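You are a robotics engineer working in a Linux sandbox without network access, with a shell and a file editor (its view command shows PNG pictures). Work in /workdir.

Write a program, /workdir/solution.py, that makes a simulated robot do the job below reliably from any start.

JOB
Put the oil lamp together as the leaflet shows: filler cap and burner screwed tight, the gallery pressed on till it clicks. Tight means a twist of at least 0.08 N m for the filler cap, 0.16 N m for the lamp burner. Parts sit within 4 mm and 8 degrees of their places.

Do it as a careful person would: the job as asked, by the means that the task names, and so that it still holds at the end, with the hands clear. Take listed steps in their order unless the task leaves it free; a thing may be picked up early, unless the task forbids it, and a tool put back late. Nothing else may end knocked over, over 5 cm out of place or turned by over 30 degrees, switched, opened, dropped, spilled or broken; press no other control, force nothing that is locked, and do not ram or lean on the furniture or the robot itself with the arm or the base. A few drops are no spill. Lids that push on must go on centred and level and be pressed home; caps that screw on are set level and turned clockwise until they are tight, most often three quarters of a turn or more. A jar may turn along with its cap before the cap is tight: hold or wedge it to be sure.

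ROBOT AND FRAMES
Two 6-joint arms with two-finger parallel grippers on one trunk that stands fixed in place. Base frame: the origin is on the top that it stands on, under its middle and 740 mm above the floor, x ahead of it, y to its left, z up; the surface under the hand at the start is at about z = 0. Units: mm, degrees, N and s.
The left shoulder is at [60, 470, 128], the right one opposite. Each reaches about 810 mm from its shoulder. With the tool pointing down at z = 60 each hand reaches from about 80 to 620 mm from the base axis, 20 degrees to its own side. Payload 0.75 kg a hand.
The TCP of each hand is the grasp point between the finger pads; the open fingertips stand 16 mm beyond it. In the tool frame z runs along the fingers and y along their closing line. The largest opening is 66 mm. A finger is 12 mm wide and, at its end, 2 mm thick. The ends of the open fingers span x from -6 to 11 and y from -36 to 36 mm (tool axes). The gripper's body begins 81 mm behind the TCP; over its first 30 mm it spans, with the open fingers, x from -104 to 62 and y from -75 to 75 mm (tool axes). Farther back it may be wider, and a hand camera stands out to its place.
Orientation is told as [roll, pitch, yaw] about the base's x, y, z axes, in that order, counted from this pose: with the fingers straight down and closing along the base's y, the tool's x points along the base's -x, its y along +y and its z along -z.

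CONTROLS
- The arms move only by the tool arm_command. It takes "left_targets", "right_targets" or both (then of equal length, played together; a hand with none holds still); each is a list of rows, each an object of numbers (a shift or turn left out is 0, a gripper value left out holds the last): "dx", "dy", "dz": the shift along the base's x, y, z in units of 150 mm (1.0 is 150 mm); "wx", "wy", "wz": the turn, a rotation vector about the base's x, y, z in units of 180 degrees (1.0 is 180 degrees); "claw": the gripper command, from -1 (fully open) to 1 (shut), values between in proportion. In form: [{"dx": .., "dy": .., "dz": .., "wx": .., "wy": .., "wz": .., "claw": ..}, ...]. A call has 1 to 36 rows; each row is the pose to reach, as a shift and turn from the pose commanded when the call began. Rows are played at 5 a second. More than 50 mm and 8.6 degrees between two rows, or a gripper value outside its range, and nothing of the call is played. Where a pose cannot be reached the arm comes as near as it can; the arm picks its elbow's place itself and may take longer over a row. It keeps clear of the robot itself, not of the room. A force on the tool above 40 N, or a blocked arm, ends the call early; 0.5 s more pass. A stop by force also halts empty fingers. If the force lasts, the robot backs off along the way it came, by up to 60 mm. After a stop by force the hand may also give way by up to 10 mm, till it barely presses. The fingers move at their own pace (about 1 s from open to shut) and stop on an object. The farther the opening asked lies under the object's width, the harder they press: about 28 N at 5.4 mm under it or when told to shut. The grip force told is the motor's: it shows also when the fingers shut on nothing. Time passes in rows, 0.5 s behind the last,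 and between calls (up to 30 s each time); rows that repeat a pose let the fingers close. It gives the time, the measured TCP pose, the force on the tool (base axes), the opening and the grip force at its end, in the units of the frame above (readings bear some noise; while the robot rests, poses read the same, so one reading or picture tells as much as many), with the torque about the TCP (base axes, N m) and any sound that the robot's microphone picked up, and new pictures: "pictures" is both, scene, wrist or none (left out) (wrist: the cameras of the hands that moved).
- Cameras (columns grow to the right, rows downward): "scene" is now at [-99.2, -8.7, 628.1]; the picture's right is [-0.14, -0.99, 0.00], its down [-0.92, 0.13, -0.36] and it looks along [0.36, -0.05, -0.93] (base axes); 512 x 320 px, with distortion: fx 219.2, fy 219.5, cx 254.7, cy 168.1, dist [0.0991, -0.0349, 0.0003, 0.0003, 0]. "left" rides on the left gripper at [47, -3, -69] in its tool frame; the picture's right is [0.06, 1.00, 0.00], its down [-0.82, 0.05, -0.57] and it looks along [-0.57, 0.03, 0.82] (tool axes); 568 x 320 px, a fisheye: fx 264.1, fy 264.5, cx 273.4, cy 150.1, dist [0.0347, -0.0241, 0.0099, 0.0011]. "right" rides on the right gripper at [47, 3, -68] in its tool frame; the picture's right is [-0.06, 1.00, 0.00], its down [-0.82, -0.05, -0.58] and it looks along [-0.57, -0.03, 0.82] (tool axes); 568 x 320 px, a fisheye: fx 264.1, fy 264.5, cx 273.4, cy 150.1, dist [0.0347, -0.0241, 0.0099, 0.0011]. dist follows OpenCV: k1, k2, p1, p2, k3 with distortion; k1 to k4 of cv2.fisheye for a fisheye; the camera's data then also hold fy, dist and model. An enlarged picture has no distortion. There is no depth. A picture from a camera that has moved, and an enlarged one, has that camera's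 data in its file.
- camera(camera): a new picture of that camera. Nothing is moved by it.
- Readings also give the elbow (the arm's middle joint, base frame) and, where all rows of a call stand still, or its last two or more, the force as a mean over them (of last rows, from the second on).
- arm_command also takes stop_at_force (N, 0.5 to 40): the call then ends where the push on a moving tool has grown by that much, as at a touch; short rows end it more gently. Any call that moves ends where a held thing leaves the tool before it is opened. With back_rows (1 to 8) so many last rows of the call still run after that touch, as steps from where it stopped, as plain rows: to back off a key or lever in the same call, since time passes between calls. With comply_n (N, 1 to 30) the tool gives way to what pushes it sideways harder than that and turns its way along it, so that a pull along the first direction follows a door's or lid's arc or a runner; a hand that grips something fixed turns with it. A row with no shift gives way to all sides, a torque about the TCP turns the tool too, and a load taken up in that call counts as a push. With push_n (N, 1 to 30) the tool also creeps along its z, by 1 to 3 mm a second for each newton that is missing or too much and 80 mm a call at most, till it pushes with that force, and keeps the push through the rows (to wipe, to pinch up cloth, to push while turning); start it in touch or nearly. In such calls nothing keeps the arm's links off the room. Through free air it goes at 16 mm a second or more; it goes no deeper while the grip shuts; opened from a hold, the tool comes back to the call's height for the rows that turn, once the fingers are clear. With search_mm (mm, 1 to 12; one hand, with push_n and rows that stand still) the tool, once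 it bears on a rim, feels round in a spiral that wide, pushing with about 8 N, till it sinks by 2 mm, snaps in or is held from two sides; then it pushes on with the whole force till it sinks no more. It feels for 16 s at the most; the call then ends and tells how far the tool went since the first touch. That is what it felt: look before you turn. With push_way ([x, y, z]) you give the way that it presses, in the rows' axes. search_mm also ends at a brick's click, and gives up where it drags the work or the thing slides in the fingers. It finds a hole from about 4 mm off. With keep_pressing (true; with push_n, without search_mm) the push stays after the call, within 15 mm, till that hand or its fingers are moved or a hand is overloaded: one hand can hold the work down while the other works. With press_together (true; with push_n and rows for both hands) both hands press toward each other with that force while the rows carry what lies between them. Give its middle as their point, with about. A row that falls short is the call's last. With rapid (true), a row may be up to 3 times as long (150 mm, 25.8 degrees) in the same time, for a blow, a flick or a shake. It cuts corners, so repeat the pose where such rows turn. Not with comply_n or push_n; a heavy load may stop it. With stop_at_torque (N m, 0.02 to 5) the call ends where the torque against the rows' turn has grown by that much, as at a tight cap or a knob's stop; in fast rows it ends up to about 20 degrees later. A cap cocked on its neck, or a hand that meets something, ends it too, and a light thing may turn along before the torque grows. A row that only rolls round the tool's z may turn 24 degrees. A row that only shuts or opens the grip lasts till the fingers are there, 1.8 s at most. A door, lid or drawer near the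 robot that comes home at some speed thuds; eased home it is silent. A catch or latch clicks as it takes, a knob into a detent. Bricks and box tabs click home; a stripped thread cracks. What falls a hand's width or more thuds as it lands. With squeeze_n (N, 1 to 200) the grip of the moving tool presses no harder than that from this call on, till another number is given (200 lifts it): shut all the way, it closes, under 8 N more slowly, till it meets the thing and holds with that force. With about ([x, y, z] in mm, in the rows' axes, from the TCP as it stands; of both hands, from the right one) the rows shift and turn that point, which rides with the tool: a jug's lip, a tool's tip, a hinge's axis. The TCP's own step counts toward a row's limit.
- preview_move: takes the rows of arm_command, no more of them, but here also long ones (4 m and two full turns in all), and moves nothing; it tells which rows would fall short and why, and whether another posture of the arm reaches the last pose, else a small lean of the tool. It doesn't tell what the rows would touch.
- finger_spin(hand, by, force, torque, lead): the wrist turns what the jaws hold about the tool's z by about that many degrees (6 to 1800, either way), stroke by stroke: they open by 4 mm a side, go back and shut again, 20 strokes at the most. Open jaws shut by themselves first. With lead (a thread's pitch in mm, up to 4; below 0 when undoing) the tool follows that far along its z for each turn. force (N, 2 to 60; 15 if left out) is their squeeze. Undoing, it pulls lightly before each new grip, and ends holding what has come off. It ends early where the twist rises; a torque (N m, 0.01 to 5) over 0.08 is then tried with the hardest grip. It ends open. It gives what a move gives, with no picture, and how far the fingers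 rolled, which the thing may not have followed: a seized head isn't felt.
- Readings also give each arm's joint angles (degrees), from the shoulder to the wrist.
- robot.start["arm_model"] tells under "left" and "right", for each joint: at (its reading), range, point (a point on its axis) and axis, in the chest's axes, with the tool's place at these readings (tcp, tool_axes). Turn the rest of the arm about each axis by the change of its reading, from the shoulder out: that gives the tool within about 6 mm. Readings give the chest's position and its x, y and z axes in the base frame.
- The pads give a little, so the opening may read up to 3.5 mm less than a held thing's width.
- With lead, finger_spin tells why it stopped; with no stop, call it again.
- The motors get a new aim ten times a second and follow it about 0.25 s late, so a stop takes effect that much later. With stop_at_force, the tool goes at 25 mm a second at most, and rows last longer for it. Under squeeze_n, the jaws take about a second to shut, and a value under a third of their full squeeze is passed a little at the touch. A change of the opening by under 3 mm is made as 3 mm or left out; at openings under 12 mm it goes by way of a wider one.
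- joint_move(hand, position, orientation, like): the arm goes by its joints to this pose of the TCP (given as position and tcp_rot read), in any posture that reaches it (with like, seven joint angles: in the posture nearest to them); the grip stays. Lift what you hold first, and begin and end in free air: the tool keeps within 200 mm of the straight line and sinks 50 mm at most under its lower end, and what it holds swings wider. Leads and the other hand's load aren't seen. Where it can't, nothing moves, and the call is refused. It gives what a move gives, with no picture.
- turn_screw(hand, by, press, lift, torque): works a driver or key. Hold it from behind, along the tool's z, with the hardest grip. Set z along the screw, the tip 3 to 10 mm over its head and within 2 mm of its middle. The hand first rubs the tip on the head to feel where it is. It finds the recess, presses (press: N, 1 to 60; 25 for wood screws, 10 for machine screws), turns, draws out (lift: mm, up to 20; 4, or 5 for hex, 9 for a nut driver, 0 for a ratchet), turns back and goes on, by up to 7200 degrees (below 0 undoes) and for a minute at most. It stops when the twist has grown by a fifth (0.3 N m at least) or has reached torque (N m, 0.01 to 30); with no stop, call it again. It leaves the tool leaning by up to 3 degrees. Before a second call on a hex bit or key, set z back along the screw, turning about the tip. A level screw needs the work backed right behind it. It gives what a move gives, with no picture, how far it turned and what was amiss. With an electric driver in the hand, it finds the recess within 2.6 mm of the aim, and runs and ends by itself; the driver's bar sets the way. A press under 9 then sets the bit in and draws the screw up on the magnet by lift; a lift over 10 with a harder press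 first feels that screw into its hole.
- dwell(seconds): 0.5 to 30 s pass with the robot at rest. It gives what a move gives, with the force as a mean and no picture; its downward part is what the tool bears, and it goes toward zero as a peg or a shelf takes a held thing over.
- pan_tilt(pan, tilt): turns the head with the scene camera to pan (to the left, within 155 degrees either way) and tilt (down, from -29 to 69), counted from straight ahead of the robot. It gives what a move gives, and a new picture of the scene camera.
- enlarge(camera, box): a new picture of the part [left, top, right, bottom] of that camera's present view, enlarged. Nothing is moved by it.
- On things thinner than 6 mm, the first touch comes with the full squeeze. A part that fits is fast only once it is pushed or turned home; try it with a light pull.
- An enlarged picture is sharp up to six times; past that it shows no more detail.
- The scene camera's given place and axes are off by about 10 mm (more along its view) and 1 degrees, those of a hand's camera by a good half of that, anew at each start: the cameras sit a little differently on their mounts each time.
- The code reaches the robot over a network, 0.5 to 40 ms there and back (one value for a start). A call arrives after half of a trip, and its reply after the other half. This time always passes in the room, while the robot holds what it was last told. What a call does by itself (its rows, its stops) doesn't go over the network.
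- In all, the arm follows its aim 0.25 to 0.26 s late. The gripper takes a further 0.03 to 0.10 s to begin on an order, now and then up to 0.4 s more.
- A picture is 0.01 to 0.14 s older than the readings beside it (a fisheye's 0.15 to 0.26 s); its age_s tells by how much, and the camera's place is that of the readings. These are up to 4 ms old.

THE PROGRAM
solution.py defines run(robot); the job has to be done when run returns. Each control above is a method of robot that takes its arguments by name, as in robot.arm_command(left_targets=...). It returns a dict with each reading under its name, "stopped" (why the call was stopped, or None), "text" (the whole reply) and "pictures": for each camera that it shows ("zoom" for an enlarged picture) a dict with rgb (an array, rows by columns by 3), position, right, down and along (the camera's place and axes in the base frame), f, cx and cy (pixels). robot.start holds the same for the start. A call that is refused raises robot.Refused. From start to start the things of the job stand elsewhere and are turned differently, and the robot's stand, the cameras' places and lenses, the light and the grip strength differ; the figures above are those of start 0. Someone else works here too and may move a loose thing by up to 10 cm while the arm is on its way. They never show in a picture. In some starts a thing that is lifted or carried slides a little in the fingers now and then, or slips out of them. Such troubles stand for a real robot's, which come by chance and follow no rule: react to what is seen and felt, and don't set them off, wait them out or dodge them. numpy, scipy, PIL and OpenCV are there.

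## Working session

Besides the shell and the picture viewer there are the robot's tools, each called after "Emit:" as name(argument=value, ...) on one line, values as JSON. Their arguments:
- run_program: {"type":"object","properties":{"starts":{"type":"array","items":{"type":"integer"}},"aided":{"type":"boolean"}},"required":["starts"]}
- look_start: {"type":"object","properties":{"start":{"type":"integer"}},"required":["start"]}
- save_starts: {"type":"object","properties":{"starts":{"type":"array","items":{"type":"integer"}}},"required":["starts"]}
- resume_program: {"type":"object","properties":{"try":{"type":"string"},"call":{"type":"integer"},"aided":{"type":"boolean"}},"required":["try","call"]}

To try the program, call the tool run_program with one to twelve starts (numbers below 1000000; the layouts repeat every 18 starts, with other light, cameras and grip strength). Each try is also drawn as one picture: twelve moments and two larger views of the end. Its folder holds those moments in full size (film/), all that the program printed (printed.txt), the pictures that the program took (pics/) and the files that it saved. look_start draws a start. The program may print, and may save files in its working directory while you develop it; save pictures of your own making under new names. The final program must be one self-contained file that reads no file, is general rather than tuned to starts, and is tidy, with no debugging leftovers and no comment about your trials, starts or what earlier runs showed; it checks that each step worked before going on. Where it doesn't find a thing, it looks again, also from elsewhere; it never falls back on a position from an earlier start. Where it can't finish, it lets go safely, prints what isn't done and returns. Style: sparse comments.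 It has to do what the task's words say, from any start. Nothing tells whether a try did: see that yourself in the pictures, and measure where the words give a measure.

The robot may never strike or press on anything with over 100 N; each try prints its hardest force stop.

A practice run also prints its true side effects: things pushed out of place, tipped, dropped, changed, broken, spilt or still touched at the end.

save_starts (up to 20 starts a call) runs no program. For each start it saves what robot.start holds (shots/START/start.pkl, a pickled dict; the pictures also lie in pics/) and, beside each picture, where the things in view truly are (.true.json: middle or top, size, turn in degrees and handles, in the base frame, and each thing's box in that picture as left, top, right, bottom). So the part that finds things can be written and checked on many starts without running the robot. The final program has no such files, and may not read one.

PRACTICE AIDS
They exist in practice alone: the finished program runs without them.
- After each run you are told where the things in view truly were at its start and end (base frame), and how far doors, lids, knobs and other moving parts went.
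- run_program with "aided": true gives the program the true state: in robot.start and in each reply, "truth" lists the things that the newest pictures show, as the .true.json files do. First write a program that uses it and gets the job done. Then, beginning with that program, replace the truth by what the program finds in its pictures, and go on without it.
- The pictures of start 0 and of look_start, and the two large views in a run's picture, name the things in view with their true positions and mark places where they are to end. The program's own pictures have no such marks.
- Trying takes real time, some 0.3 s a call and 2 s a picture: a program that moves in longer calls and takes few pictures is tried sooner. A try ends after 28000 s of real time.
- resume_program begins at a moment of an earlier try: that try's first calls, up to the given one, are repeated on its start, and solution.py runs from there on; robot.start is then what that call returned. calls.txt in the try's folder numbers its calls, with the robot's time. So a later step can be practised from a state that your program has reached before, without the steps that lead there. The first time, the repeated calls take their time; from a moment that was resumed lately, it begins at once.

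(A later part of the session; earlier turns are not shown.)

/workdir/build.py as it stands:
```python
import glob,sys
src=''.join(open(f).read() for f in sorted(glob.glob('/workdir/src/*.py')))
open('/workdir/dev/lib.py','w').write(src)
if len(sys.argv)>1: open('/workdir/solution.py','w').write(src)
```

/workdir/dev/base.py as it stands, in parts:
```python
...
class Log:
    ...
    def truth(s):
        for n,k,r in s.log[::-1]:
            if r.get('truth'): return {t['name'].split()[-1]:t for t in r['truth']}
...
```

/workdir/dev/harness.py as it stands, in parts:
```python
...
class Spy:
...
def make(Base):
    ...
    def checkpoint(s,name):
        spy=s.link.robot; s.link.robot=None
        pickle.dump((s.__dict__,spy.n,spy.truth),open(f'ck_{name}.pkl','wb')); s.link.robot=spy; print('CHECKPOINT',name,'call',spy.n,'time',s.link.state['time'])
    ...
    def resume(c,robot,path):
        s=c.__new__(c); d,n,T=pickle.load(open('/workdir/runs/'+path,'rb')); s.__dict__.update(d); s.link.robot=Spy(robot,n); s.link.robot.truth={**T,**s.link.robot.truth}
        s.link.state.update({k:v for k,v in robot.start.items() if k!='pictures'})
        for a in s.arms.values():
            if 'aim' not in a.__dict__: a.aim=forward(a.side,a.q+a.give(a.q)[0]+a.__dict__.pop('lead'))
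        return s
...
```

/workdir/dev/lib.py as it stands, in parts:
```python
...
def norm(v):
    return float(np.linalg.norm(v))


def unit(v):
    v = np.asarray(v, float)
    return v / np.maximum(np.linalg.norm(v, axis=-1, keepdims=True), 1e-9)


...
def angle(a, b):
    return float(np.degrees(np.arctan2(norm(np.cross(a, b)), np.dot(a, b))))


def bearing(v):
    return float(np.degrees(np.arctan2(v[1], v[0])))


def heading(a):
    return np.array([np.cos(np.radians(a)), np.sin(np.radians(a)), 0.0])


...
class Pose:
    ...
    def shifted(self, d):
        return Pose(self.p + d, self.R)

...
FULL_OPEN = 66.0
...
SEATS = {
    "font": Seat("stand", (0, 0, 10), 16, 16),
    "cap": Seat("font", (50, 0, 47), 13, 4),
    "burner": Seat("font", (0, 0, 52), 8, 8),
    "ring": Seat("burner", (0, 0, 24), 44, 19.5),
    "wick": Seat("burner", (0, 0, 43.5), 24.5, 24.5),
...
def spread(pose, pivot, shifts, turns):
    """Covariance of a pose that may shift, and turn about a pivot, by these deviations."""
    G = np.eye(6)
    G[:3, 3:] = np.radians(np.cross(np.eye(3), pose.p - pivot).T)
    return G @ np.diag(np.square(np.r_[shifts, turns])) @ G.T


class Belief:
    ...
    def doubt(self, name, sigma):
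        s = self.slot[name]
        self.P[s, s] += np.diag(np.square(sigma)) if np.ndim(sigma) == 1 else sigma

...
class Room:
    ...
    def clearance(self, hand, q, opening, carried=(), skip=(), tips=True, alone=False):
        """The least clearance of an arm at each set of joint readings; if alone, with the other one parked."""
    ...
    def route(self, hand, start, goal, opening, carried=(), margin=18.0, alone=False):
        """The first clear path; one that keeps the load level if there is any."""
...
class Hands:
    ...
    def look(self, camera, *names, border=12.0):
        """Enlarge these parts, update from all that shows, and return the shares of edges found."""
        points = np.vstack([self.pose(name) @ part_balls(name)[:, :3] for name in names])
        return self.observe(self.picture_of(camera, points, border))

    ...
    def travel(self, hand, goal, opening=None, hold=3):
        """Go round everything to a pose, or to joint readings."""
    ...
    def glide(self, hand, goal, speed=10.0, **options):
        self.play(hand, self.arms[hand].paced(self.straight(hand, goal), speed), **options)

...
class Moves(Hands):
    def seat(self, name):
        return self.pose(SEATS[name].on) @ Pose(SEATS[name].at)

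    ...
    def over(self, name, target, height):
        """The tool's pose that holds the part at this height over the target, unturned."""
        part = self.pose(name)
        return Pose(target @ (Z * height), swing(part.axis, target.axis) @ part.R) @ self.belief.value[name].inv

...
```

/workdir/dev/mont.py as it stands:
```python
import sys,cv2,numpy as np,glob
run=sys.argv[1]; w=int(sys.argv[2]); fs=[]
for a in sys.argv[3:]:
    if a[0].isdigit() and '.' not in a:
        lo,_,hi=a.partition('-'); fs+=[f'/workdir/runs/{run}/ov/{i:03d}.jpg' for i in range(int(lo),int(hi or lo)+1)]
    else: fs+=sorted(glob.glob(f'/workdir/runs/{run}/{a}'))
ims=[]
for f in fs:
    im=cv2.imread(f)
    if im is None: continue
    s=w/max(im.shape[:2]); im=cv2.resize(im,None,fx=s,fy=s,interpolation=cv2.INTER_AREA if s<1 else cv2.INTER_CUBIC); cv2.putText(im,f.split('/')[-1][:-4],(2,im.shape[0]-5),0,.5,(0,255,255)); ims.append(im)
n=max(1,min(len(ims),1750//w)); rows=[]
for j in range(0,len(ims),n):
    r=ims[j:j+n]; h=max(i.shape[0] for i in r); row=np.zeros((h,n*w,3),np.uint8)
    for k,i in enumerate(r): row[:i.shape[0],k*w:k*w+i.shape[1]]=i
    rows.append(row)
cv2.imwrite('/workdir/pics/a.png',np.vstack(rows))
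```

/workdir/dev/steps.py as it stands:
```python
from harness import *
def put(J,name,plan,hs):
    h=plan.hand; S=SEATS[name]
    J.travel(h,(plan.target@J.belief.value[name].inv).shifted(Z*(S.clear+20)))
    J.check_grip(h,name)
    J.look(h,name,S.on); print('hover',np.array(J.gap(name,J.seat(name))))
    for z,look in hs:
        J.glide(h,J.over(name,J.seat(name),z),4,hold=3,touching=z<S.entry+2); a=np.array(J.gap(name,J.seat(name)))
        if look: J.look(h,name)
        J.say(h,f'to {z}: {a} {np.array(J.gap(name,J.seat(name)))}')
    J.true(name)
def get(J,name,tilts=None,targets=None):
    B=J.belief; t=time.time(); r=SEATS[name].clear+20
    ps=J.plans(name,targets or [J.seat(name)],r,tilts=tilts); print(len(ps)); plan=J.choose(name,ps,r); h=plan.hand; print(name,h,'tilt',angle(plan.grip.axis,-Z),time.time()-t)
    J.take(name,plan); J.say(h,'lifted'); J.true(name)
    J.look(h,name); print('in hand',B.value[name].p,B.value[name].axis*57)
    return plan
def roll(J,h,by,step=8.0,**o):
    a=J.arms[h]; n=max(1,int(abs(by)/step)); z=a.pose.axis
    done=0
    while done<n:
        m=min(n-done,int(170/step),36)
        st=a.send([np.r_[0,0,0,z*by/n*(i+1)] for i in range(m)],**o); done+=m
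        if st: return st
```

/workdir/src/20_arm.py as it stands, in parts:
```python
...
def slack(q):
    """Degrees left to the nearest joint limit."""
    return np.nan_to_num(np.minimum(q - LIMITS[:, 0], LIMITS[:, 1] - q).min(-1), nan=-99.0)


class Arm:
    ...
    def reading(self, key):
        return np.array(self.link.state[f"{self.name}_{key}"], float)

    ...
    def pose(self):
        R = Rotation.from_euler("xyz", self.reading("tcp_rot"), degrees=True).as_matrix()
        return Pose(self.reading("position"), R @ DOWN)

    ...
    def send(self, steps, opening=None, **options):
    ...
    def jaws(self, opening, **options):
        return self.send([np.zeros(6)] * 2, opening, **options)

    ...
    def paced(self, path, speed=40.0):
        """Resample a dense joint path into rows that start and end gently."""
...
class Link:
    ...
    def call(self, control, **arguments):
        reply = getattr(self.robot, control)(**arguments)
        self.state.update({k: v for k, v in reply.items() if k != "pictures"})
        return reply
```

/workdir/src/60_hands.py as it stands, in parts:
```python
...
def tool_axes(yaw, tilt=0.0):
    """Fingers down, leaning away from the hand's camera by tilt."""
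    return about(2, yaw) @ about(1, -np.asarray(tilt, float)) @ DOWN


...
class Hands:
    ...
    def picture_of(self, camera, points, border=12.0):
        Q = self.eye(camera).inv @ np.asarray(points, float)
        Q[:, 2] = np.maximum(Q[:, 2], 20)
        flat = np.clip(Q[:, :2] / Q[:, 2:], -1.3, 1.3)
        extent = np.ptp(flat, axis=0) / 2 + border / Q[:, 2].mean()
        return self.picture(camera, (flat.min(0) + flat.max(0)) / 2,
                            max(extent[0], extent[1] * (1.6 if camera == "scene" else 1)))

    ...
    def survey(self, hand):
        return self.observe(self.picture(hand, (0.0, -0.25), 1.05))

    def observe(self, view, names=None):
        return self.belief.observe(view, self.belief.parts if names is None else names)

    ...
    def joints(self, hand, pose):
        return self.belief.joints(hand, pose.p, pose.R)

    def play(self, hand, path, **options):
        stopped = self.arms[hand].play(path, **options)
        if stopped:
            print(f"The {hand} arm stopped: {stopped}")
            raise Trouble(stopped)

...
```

```bash
cd /workdir && cat >> dev/steps.py <<'E'
def tru(J,name):
    J.link.call('camera',camera='scene'); return J.link.robot.truth[name]
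def servo(J,h,name,target,z,tol=.4,n=8):
    a=J.arms[h]
    for k in range(n):
        e=target@(Z*z)-J.pose(name).p
        if norm(e[:2])<tol and abs(e[2])<1.2: break
        a.send([np.r_[e*[1,1,.7]+r*heading(120*j),0,0,0] for j,r in enumerate((3,3,2.5,2,1.5,1,0))])
    return k
E
cat > solution.py <<'E'
import sys; sys.path.insert(0,'/workdir/dev')
from steps import *
def run(robot):
    J=make(Moves).resume(robot,'010_start0/ck_font.pkl'); B=J.belief; J.keep=False; J.link.robot.loud=False
    name='cap'; plan=get(J,name,(0,)); h=plan.hand; a=J.arms[h]; S=SEATS[name]
    rng=np.random.default_rng(0)
    J.travel(h,(plan.target@J.belief.value[name].inv).shifted(Z*(S.clear+20))); J.look(h,name,S.on)
    J.checkpoint('hover')
    for mode,off in [('plain',0),('plain',.8),('plain',1.3),('plain',1.8),('wig',0),('wig',1.5),('wig',1.5),('wig',2.5),('wig',2.5),('search',1.5),('search',2.5),('search',2.5)]:
        d=off*heading(rng.uniform(0,360)); tg=J.seat(name).shifted(d)
        J.glide(h,J.over(name,tg,S.entry+5),4,hold=3)
        k=servo(J,h,name,tg,S.entry+3); e0=J.pose(name).p-J.seat(name).p
        if mode=='plain': a.send([np.r_[0,0,-1.5*j,0,0,0] for j in range(1,6)])
        if mode=='wig': a.send([np.r_[-.33*j*Z+3.2*heading(60*j)*min(1,j/2,(24-j)/4),0,0,0] for j in range(1,25)])
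        if mode=='search': a.send([np.zeros(6)]*2,push_n=5,search_mm=4); print(J.link.robot.extra)
        t=tru(J,name); f=J.link.robot.truth['font']
        print(mode,off,'servo',k,e0,'end',J.pose(name).p-J.seat(name).p,'Fz',a.reading('wrist_force')[2],'true',np.array(t['centre'])-np.array(f['centre'])-50*heading(f['yaw'])-[0,0,24.5],t['tilt'],f['yaw'])
        good=t['centre'][2]<67 and t['tilt']<3
        if good:
            a.jaws(32); a.jaws(0)
        J.glide(h,J.pose(h).shifted(Z*20),4,hold=3)
        B.doubt(name,spread(B.value[name],B.value[name]@(Z*8),[1,.2,1],[.5,5,.5])); B.doubt('font',[1,1,0,0,0,1]); J.look(h,name); J.look(h,name,S.on)
        print('      in hand',B.value[name].p,B.value[name].axis*57,'true tilt',tru(J,name)['tilt'],'est %.1f'%angle(J.pose(name).axis,Z))
E
```

```text
(no output)
```

Emit:
resume_program(try="010_start0", call=52, aided=true)

```text
start 0: the program ran to its end; ended at 377 s after 166 calls; force stops 0; side effects: lamp font is still touched; lamp filler is still touched; picture: runs/018_start0/film.png
truly, at the start (base frame, mm): iron lamp stand middle [244.0, -6.0, 13.0], turned -98.0 degrees; brass lamp font middle [114.0, 200.0, 30.0], turned -25.0 degrees; shade ring middle [308.0, 244.0, 6.0], turned -100.0 degrees; round wick middle [99.0, -141.0, 13.0], turned -26.0 degrees; flame spreader middle [379.0, -199.0, 16.0], turned 174.0 degrees; glass chimney middle [92.0, -231.0, 75.0], turned -21.0 degrees; green lamp shade middle [352.0, -330.0, 44.0], turned 121.0 degrees; filler cap middle [367.0, -88.0, 8.0], turned 21.0 degrees; lamp burner middle [235.0, -176.0, 14.0], turned 160.0 degrees; chimney gallery middle [212.0, -393.0, 14.0], turned -97.0 degrees; drilled block middle [383.0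, 80.0, 10.0], turned -90.0 degrees; oil lamp leaflet middle [554.0, 183.0, 133.0], turned -94.0 degrees
truly, at the end (base frame, mm): iron lamp stand middle [255.0, -2.0, 13.0], turned -96.0 degrees; brass lamp font middle [259.0, -1.0, 73.0], turned 0.0 degrees; shade ring middle [308.0, 244.0, 6.0], turned -100.0 degrees; round wick middle [99.0, -141.0, 13.0], turned -26.0 degrees; flame spreader middle [379.0, -199.0, 16.0], turned 174.0 degrees; glass chimney middle [92.0, -231.0, 75.0], turned -21.0 degrees; green lamp shade middle [325.0, -389.0, 44.0], turned 121.0 degrees; filler cap middle [311.0, -3.0, 95.0], turned 21.0 degrees; lamp burner middle [235.0, -176.0, 14.0], turned 160.0 degrees; chimney gallery middle [212.0, -393.0, 14.0], turned -97.0 degrees; drilled block middle [383.0, 80.0, 10.0], turned -90.0 degrees; oil lamp leaflet middle [554.0, 183.0, 133.0], turned -94.0 degrees
me 113.8
plain 0 servo 2 [ 0.2 -0.3  6.3] end [0.9 1.  3.6] Fz 6.6 true [2.  2.  4.5] 1 0.0
      in hand [ 0.7  0.  16.8] [  1.2  -0.1 -57. ] true tilt 1 est 0.6
plain 0.8 servo 2 [-0.5  0.7  5.9] end [0.3 2.1 4.1] Fz 2.7 true [2.  4.  4.5] 2 0.0
      in hand [ 0.7  0.  16.8] [  1.2  -0.1 -57. ] true tilt 2 est 0.4
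plain 1.3 servo 4 [1.5 0.2 7.2] end [2.4 1.9 4.6] Fz 3.7 true [3.  3.  4.5] 1 0.0
      in hand [ 0.7  0.  16.9] [  1.3  -0.1 -57. ] true tilt 1 est 0.2
plain 1.8 servo 3 [1.6 0.5 7.4] end [2.4 1.7 4.8] Fz 3.0 true [4.  3.  5.5] 1 0.0
      in hand [ 0.6  0.1 16.9] [  1.4  -0.2 -57. ] true tilt 2 est 0.1
wig 0 servo 4 [0.  0.2 7.8] end [-1.6  1.2  3.7] Fz -0.4 true [-0.9 -0.6  3.5] 1 3.0
      in hand [ 1.7  0.1 17.1] [ -6.4  -0.6 -56.6] true tilt 9 est 7.8
wig 1.5 servo 7 [ 2.2 -0.5  7.5] end [ 0.7 -0.8 -1.2] Fz -3.1 true [0.  0.1 1.5] 1 1.0
      in hand [ 0.3  0.2 18.3] [ 12.6   0.1 -55.6] true tilt 1 est 19.9
wig 1.5 servo 6 [-0.8 -0.9  8. ] end [-1.4  0.1  3.8] Fz 0.2 true [-1.9 -0.6  5.5] 5 3.0
      in hand [-2.8 -0.  17.3] [ 20.2   0.3 -53.3] true tilt 4 est 8.0
wig 2.5 servo 7 [ 0.5 -3.1  8.9] end [-1.4 -3.2  0.5] Fz 0.3 true [-0.9 -0.4  3.5] 3 -3.0
      in hand [-3.5 -0.  15.3] [ 25.5   0.3 -51. ] true tilt 3 est 5.8
wig 2.5 servo 7 [-2.3 -1.5  4.1] end [-1.6 -1.3 -3.3] Fz 2.4 true [ 0.  -0.1  1.5] 1 -1.0
      in hand [-3.5 -0.  15.3] [ 25.5   0.3 -51. ] true tilt 1 est 0.9
['the right tool went since the first touch: [-1.0, -2.5, -15.1]', 'stopped in row 2 (right hand): it sank and bears again, or is held from two sides; the commanded pose is now the measured one']
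search 1.5 servo 7 [ 0.8  0.1 11. ] end [-1.  -2.6 -4.3] Fz 1.5 true [ 0.  -1.  -0.5] 2 0.0
      in hand [-4.7 -0.3 14.7] [ 36.9   0.2 -43.5] true tilt 3 est 13.9
['the right tool went since the first touch: [-0.1, -1.1, -14.4]', 'stopped in row 2 (right hand): it sank and bears again, or is held from two sides; the commanded pose is now the measured one']
search 2.5 servo 7 [-1.  -0.3  9.1] end [-2.4 -1.2 -5.8] Fz 0.6 true [ 1.  -0.3 -0.5] 3 -2.0
      in hand [-4.5 -0.2 13. ] [ 35.    0.2 -45. ] true tilt 3 est 3.5
['the right tool went since the first touch: [7.9, 3.2, -13.5]', 'stopped in row 2 (right hand): it sank and bears again, or is held from two sides; the commanded pose is now the measured one']
search 2.5 servo 7 [ 1.5  1.  10.8] end [ 8.7  4.5 -2.9] Fz -0.4 true [ 2.  -2.  -3.5] 6 0.0
      in hand [-4.  -0.4 12.1] [ 35.4   0.6 -44.7] true tilt 6 est 5.8
```

```bash
cd /workdir && cut -c1-170 runs/018_start0/printed.txt | head -14
```

```text
96
cap right tilt 0.0 0.08012533187866211
[61] lifted [366.1 -88.4  46.8] tilt 0.2 F [ 0.8 -0.8 -5. ] T [0.17, -0.07, -0.01] o 24.0 28.1
   truth cap [368.0, -88.0, 38.0] yaw 21.0 tilt 0 [30.0, 46.0] est [368.2 -89.   37.6] tilt 0.1
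in hand [ 0.7  0.  16.9] [  1.  -0. -57.]
CHECKPOINT hover call 65 time 113.8
plain 0 servo 2 [ 0.2 -0.3  6.3] end [0.9 1.  3.6] Fz 6.6 true [2.  2.  4.5] 1 0.0
      in hand [ 0.7  0.  16.8] [  1.2  -0.1 -57. ] true tilt 1 est 0.6
plain 0.8 servo 2 [-0.5  0.7  5.9] end [0.3 2.1 4.1] Fz 2.7 true [2.  4.  4.5] 2 0.0
      in hand [ 0.7  0.  16.8] [  1.2  -0.1 -57. ] true tilt 2 est 0.4
plain 1.3 servo 4 [1.5 0.2 7.2] end [2.4 1.9 4.6] Fz 3.7 true [3.  3.  4.5] 1 0.0
      in hand [ 0.7  0.  16.9] [  1.3  -0.1 -57. ] true tilt 1 est 0.2
plain 1.8 servo 3 [1.6 0.5 7.4] end [2.4 1.7 4.8] Fz 3.0 true [4.  3.  5.5] 1 0.0
      in hand [ 0.6  0.1 16.9] [  1.4  -0.2 -57. ] true tilt 2 est 0.1
```

```bash
cd /workdir && python3 - <<'E'
s=open('src/60_hands.py').read()
s+='''
    def viewpoint(self, hand, point, distance, liking):
        """Bring a hand's camera to look at a point, from the direction liked best."""
        B, arm = self.belief, self.arms[hand]
        yaw, tilt, far, pitch = (g.ravel() for g in np.meshgrid(np.arange(-180, 180, 15.0), (-20, 0, 20, 35, 50, 65),
                                                                (1, 1.3, 1.7), (-0.3, -0.6)))
        R, eye = tool_axes(yaw, tilt), B.value[hand + " eye"]
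        sight = np.einsum("nij,nj->ni", R @ eye.R, unit(np.c_[0 * pitch, pitch, 1 + 0 * pitch]))
        q = B.joints(hand, point - sight * (distance * far)[:, None] - R @ eye.p, R)
        merit = liking(sight) - 0.7 * far - np.abs(q - arm.q).max(1) / 400
        usable = slack(q) > 6
        usable[usable] = self.room.clearance(hand, q[usable], FULL_OPEN) > 25
        for i in np.flatnonzero(usable)[np.argsort(-merit[usable])][:25]:
            path = self.room.route(hand, arm.q, q[i], FULL_OPEN, margin=25)
            if path is not None:
                self.play(hand, arm.paced(path), hold=3, opening=FULL_OPEN)
                return True
        return False
'''
open('src/60_hands.py','w').write(s)
E
python3 build.py
cat > solution.py <<'E'
import sys; sys.path.insert(0,'/workdir/dev')
from steps import *
def run(robot):
    np.set_printoptions(precision=2)
    J=make(Moves).resume(robot,'018_start0/ck_hover.pkl'); B=J.belief; J.keep=True
    name='cap'; h='right'; a=J.arms[h]; S=SEATS[name]
    def rel(t): print(t,J.nov,J.pose(name).p-J.seat(name).p,'inhand',B.value[name].p,B.value[name].axis*57,'font',J.pose('font').p,'%.1f'%bearing(J.pose('font').R[:,0]))
    rel('hover')
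    J.glide(h,J.over(name,J.seat(name),S.entry+7),4,hold=3); rel('low')
    def both(c): J.observe(J.picture_of(c,[J.seat(name)@(Z*8)],25)); rel(c)
    both(h); both('scene')
    print(J.viewpoint('left',J.seat(name).p,170,lambda s:s[:,2]+np.abs(s[:,1])))
    J.survey('left'); rel('survey'); both('left'); J.checkpoint('watch')
    for k in range(5):
        tg=J.seat(name).shifted(2*heading(k*140))
        J.glide(h,J.over(name,tg,S.entry+7+k%2*6),4,hold=3); rel('moved'); both('left'); both(h)
E
```

```text
(no output)
```

Emit:
resume_program(try="018_start0", call=65)

```text
start 0: the program ran to its end; ended at 136 s after 21 calls; force stops 0; side effects: lamp filler is still touched; picture: runs/019_start0/film.png
truly, at the start (base frame, mm): iron lamp stand middle [244.0, -6.0, 13.0], turned -98.0 degrees; brass lamp font middle [114.0, 200.0, 30.0], turned -25.0 degrees; shade ring middle [308.0, 244.0, 6.0], turned -100.0 degrees; round wick middle [99.0, -141.0, 13.0], turned -26.0 degrees; flame spreader middle [379.0, -199.0, 16.0], turned 174.0 degrees; glass chimney middle [92.0, -231.0, 75.0], turned -21.0 degrees; green lamp shade middle [352.0, -330.0, 44.0], turned 121.0 degrees; filler cap middle [367.0, -88.0, 8.0], turned 21.0 degrees; lamp burner middle [235.0, -176.0, 14.0], turned 160.0 degrees; chimney gallery middle [212.0, -393.0, 14.0], turned -97.0 degrees; drilled block middle [383.0, 80.0, 10.0], turned -90.0 degrees; oil lamp leaflet middle [554.0, 183.0, 133.0], turned -94.0 degrees
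truly, at the end (base frame, mm): iron lamp stand middle [244.0, -6.0, 13.0], turned -98.0 degrees; brass lamp font middle [243.0, -7.0, 40.0], turned 0.0 degrees; shade ring middle [308.0, 244.0, 6.0], turned -100.0 degrees; round wick middle [99.0, -141.0, 13.0], turned -26.0 degrees; flame spreader middle [379.0, -199.0, 16.0], turned 174.0 degrees; glass chimney middle [92.0, -231.0, 75.0], turned -21.0 degrees; green lamp shade middle [325.0, -389.0, 44.0], turned 121.0 degrees; filler cap middle [293.0, -7.0, 75.0], turned 36.0 degrees; lamp burner middle [235.0, -176.0, 14.0], turned 160.0 degrees; chimney gallery middle [212.0, -393.0, 14.0], turned -97.0 degrees; drilled block middle [383.0, 80.0, 10.0], turned -90.0 degrees; oil lamp leaflet middle [554.0, 183.0, 133.0], turned -94.0 degrees
hover 26 [-0.22 -0.58 34.29] inhand [ 0.65  0.02 16.92] [  1.11   0.02 -56.99] font [243.01  -6.88  10.38] 0.4
low 26 [-0.74  0.84 11.52] inhand [ 0.65  0.02 16.92] [  1.11   0.02 -56.99] font [243.01  -6.88  10.38] 0.4
right 27 [-0.59  1.02 11.8 ] inhand [ 0.65  0.02 16.92] [  1.12  -0.02 -56.99] font [242.99  -6.84  10.37] 0.4
scene 28 [-0.61  1.01 11.76] inhand [ 0.65  0.03 16.93] [  1.12  -0.02 -56.99] font [243.02  -7.01  10.6 ] 0.4
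True
survey 29 [ 0.07  0.73 11.01] inhand [ 0.73  0.05 16.79] [  0.97  -0.19 -56.99] font [242.96  -7.    10.51] 0.4
left 30 [ 0.3   0.67 10.82] inhand [ 0.74  0.05 16.78] [  0.92  -0.21 -56.99] font [242.98  -6.97  10.49] 0.4
CHECKPOINT watch call 71 time 122.0
moved 30 [ 2.46  0.37 10.18] inhand [ 0.74  0.05 16.78] [  0.92  -0.21 -56.99] font [242.98  -6.97  10.49] 0.4
left 31 [ 2.78  0.31 10.03] inhand [ 0.78  0.05 16.77] [  0.77  -0.2  -56.99] font [242.97  -6.99  10.48] 0.4
right 32 [ 2.33  0.44 10.19] inhand [ 0.79  0.06 16.74] [  0.76  -0.27 -56.99] font [242.98  -6.98  10.48] 0.4
moved 32 [-1.41  1.23 18.09] inhand [ 0.79  0.06 16.74] [  0.76  -0.27 -56.99] font [242.98  -6.98  10.48] 0.4
left 33 [-0.97  1.19 17.94] inhand [ 0.82  0.06 16.72] [  0.66  -0.33 -57.  ] font [242.98  -6.98  10.47] 0.4
right 34 [-1.38  1.22 17.99] inhand [ 0.85  0.08 16.66] [  0.65  -0.35 -57.  ] font [242.98  -6.97  10.47] 0.3
moved 34 [-0.15 -1.54 10.61] inhand [ 0.85  0.08 16.66] [  0.65  -0.35 -57.  ] font [242.98  -6.97  10.47] 0.3
left 35 [ 0.3  -1.49 10.82] inhand [ 0.88  0.08 16.64] [  0.58  -0.36 -57.  ] font [242.97  -6.98  10.47] 0.3
right 36 [-0.17 -1.56 10.9 ] inhand [ 0.88  0.08 16.62] [  0.59  -0.37 -57.  ] font [242.98  -6.97  10.46] 0.3
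moved 36 [ 1.6   0.85 16.68] inhand [ 0.88  0.08 16.62] [  0.59  -0.37 -57.  ] font [242.98  -6.97  10.46] 0.3
left 37 [ 2.12  0.79 16.43] inhand [ 0.89  0.08 16.6 ] [  0.55  -0.38 -57.  ] font [242.98  -6.97  10.46] 0.3
right 38 [ 1.73  0.83 16.53] inhand [ 0.9   0.08 16.59] [  0.55  -0.4  -57.  ] font [242.98  -6.96  10.46] 0.3
moved 38 [-0.43 -1.03 10.45] inhand [ 0.9   0.08 16.59] [  0.55  -0.4  -57.  ] font [242.98  -6.96  10.46] 0.3
left 39 [-0.05 -0.99 10.53] inhand [ 0.91  0.08 16.58] [  0.53  -0.39 -57.  ] font [242.98  -6.96  10.46] 0.3
right 40 [-0.54 -1.03 10.57] inhand [ 0.91  0.09 16.56] [  0.53  -0.41 -57.  ] font [242.98  -6.95  10.45] 0.3
```

```bash
cd /workdir && python3 dev/mont.py 019_start0 570 27 28 29 30 31 32
```

```text
(no output)
```

View /workdir/pics/a.png

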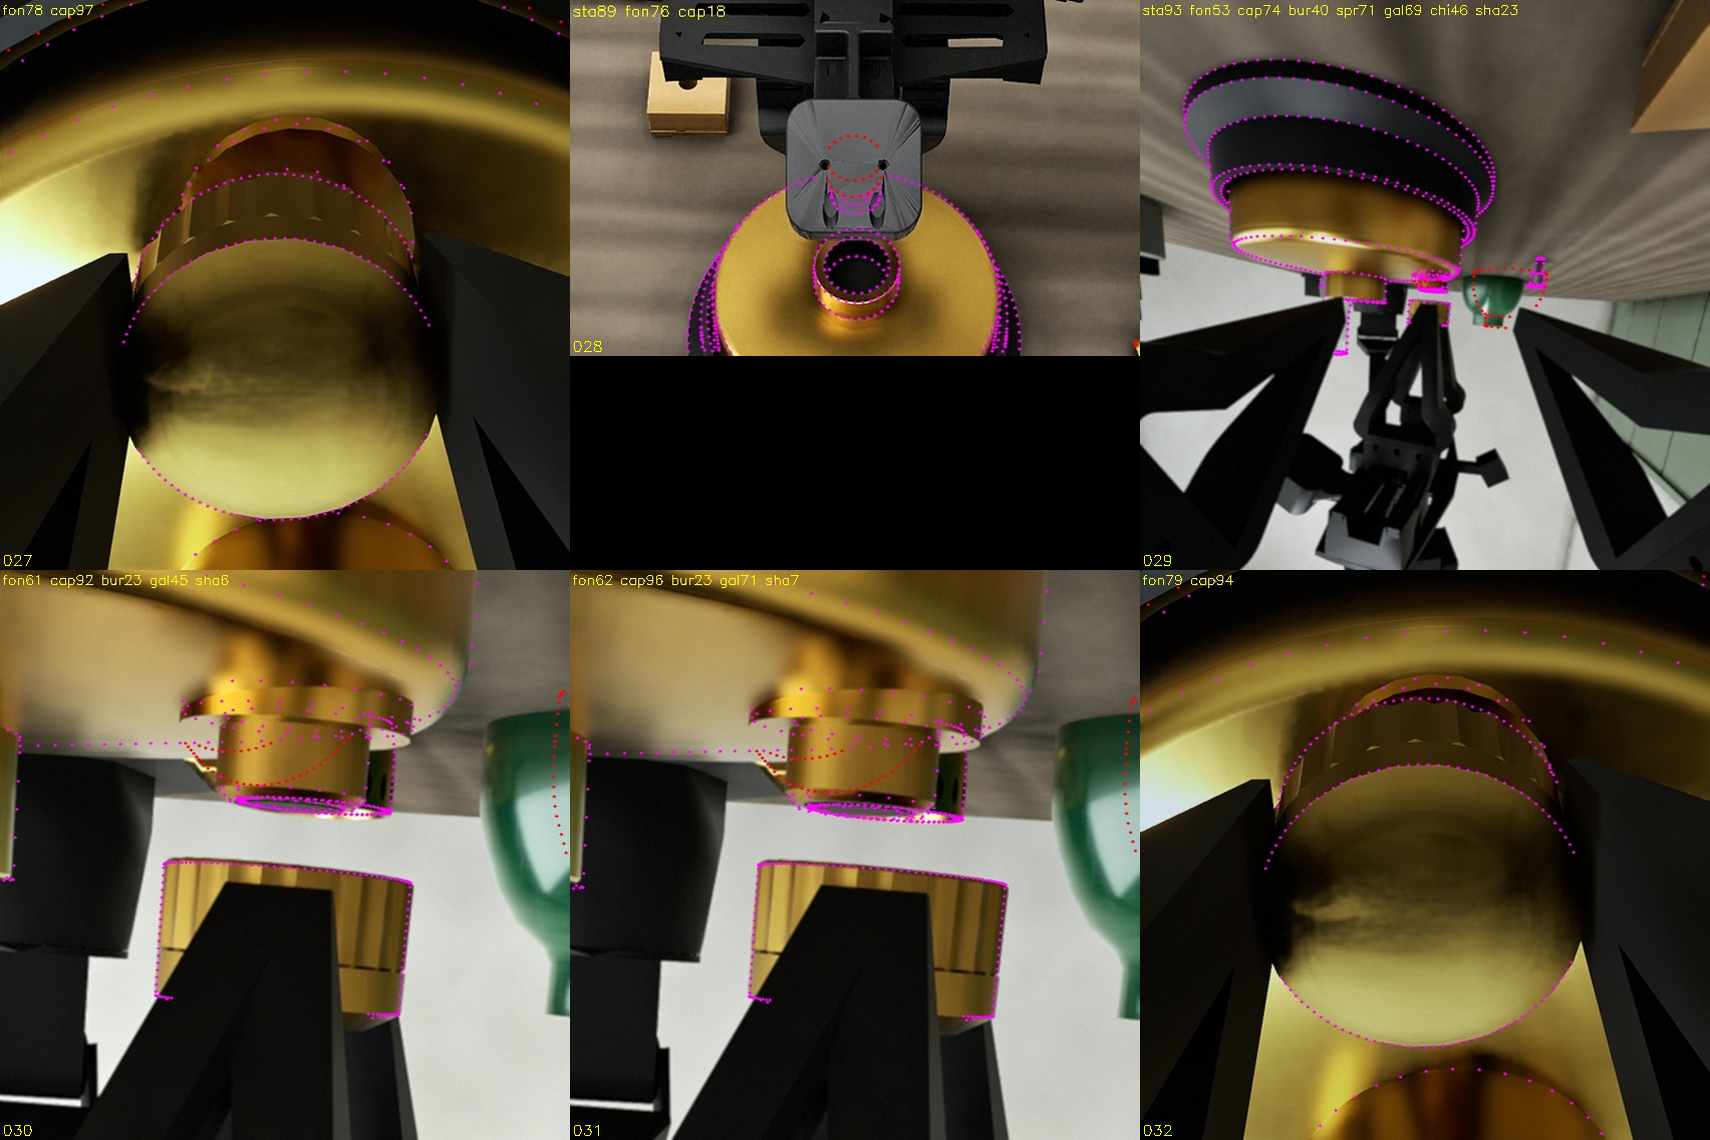

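```bash
cd /workdir && cat > solution.py <<'E'
import sys; sys.path.insert(0,'/workdir/dev')
from steps import *
def run(robot):
    np.set_printoptions(precision=1,sign=' ')
    J=make(Moves).resume(robot,'018_start0/ck_hover.pkl'); B=J.belief
    h='right'; a=J.arms[h]; g0=J.pose(h); rng=np.random.default_rng(0)
    rad=unit((g0.p-a.shoulder)*[1,1,0]); tan=np.cross(Z,rad)
    for step,gain,rows in((2,.6,1),(2,.6,3),(3,.8,2)):
      print(step,gain,rows)
      for i in range(4):
        g=g0.shifted(np.r_[rng.normal(size=2)*8,0])
        J.glide(h,g.shifted(Z*32+tan*6),10,hold=0); J.glide(h,g.shifted(Z*20+tan*2),5)
        E=[]
        for k in range(18//step):
            e=(g.p-J.pose(h).p)*[1,1,0]; d=gain*e-step*Z
            a.send([np.r_[d*(j+1)/rows,0,0,0] for j in range(rows)]); p=J.pose(h).p-g.p; E.append([p@rad,p@tan,p[2]])
        E=np.array(E).T; print('  r',E[0],'t',E[1],'dz',np.diff(E[2]))
E
```

```text
(no output)
```

Emit:
resume_program(try="018_start0", call=65)

```text
start 0: the program ran to its end; ended at 246 s after 120 calls; force stops 0; side effects: lamp filler is still touched; picture: runs/020_start0/film.png
truly, at the start (base frame, mm): iron lamp stand middle [244.0, -6.0, 13.0], turned -98.0 degrees; brass lamp font middle [114.0, 200.0, 30.0], turned -25.0 degrees; shade ring middle [308.0, 244.0, 6.0], turned -100.0 degrees; round wick middle [99.0, -141.0, 13.0], turned -26.0 degrees; flame spreader middle [379.0, -199.0, 16.0], turned 174.0 degrees; glass chimney middle [92.0, -231.0, 75.0], turned -21.0 degrees; green lamp shade middle [352.0, -330.0, 44.0], turned 121.0 degrees; filler cap middle [367.0, -88.0, 8.0], turned 21.0 degrees; lamp burner middle [235.0, -176.0, 14.0], turned 160.0 degrees; chimney gallery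 middle [212.0, -393.0, 14.0], turned -97.0 degrees; drilled block middle [383.0, 80.0, 10.0], turned -90.0 degrees; oil lamp leaflet middle [554.0, 183.0, 133.0], turned -94.0 degrees
truly, at the end (base frame, mm): iron lamp stand middle [244.0, -6.0, 13.0], turned -98.0 degrees; brass lamp font middle [243.0, -7.0, 40.0], turned 0.0 degrees; shade ring middle [308.0, 244.0, 6.0], turned -100.0 degrees; round wick middle [99.0, -141.0, 13.0], turned -26.0 degrees; flame spreader middle [379.0, -199.0, 16.0], turned 174.0 degrees; glass chimney middle [92.0, -231.0, 75.0], turned -21.0 degrees; green lamp shade middle [325.0, -389.0, 44.0], turned 121.0 degrees; filler cap middle [289.0, -4.0, 107.0], turned 37.0 degrees; lamp burner middle [235.0, -176.0, 14.0], turned 160.0 degrees; chimney gallery middle [212.0, -393.0, 14.0], turned -97.0 degrees; drilled block middle [383.0, 80.0, 10.0], turned -90.0 degrees; oil lamp leaflet middle [554.0, 183.0, 133.0], turned -94.0 degrees
2 0.6 1
  r [ 1.2 -0.4  0.5  0.1 -0.5 -0.4 -0.3 -0.2 -0.4] t [ 0.9  0.3  0.1 -0.1 -0.1 -0.1 -0.3 -0.2 -0.2] dz [-3.7  0.1 -2.6 -2.3 -1.5 -1.1 -1.1 -2.2]
  r [ 0.3  0.  -0.4 -1.  -0.3  0.7 -0.4 -0.  -0.3] t [ 1.3  0.5  0.2  0.3 -0.2 -0.2 -0.3 -0.3 -0.2] dz [-1.8 -1.8 -2.5  0.1 -0.  -3.6 -0.1 -2.8]
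  r [ 0.1 -0.2  0.3  0.3 -0.7 -0.5  0.6  0.  -0.4] t [ 1.4 -0.4 -0.5 -0.5 -0.5 -0.4 -0.2 -0.4 -0.4] dz [-2.3 -0.6 -1.2 -3.7  0.   0.  -3.3 -1.9]
  r [ 0.4  0.6 -0.1 -0.6 -0.   0.7 -0.  -0.6 -0.2] t [ 0.9  0.2 -0.   0.1  0.  -0.1  0.  -0.  -0.3] dz [-1.4 -2.6 -4.  -0.3 -0.6 -2.7 -2.5 -1.4]
2 0.6 3
  r [-0.6 -0.2  0.2  0.7 -0.4 -0.7 -0.  -0.3  0.7] t [ 0.9  0.5 -0.5 -0.6 -0.8 -0.7 -0.7 -0.6 -0.6] dz [-0.7 -1.2  0.  -3.9 -0.8  0.  -2.  -0.3]
  r [ 0.2 -0.1  0.1  0.5  0.  -0.6 -0.6 -0.5  0.3] t [ 0.8  0.8 -0.3 -0.2 -0.4 -0.3 -0.2 -0.4 -0.3] dz [-1.5 -1.6 -2.1 -2.  -3.4 -0.6 -1.9 -1. ]
  r [ 0.4 -0.4 -0.1  0.4 -0.3 -0.6 -0.6 -0.3  0.4] t [ 1.1 -0.2 -0.3 -0.2 -0.3 -0.3 -0.3 -0.3 -0.3] dz [-2.5 -3.8 -0.3 -2.6 -2.5 -0.4 -0.9 -2. ]
  r [ 0.6 -0.  -0.2  0.2  0.2  0.3 -0.  -0.2 -0.3] t [ 0.8  0.1 -0.2 -0.5 -0.8 -0.9 -1.  -0.7 -0.4] dz [-3.4 -1.3 -2.  -1.7 -1.7 -1.6 -1.7 -2.4]
3 0.8 2
  r [ 0.9  0.3  0.  -0.3  0.2 -0.2] t [ 1.   0.2 -0.3 -0.2 -0.  -0.2] dz [-4.  -2.6 -3.3 -2.  -2.8]
  r [-0.7  0.1  0.4  0.6 -1.5 -0.3] t [-0.1 -0.7 -0.5 -0.7 -0.3 -0.3] dz [-0.9 -2.6 -1.7 -6.6 -0.1]
  r [-0.8  0.1  0.3 -0.1 -0.6 -0.1] t [ 0.3  0.4 -0.1 -0.5 -0.6 -0.7] dz [-0.3 -2.9 -2.7 -2.6 -2.3]
  r [-0.5  0.3  0.1 -0.3  0.1 -0.6] t [ 0.6  0.1  0.1 -0.1 -0.1 -0.3] dz [-0.3 -2.6 -3.4 -1.6 -3.8]
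```

```bash
cd /workdir; ls; wc -l src/* dev/*.py; cat build.py
```

```text
build.py
dev
pics
runs
shots
solution.py
src
start0
tab.py
    82 src/10_geom.py
   191 src/20_arm.py
   153 src/30_vision.py
    58 src/35_parts.py
   266 src/40_belief.py
   158 src/50_room.py
   167 src/60_hands.py
   139 src/70_moves.py
    12 dev/an1.py
    22 dev/an10.py
    10 dev/an11.py
    17 dev/an2.py
     7 dev/an3.py
    50 dev/an4.py
    66 dev/an5.py
    36 dev/an6.py
    13 dev/an7.py
    11 dev/an8.py
    22 dev/an9.py
    88 dev/base.py
    77 dev/fitlib.py
    72 dev/harness.py
  1214 dev/lib.py
    17 dev/mont.py
    14 dev/off.py
    11 dev/prof.py
    33 dev/steps.py
    23 dev/t1.py
  3029 total
import glob,sys
src=''.join(open(f).read() for f in sorted(glob.glob('/workdir/src/*.py')))
open('/workdir/dev/lib.py','w').write(src)
if len(sys.argv)>1: open('/workdir/solution.py','w').write(src)
```

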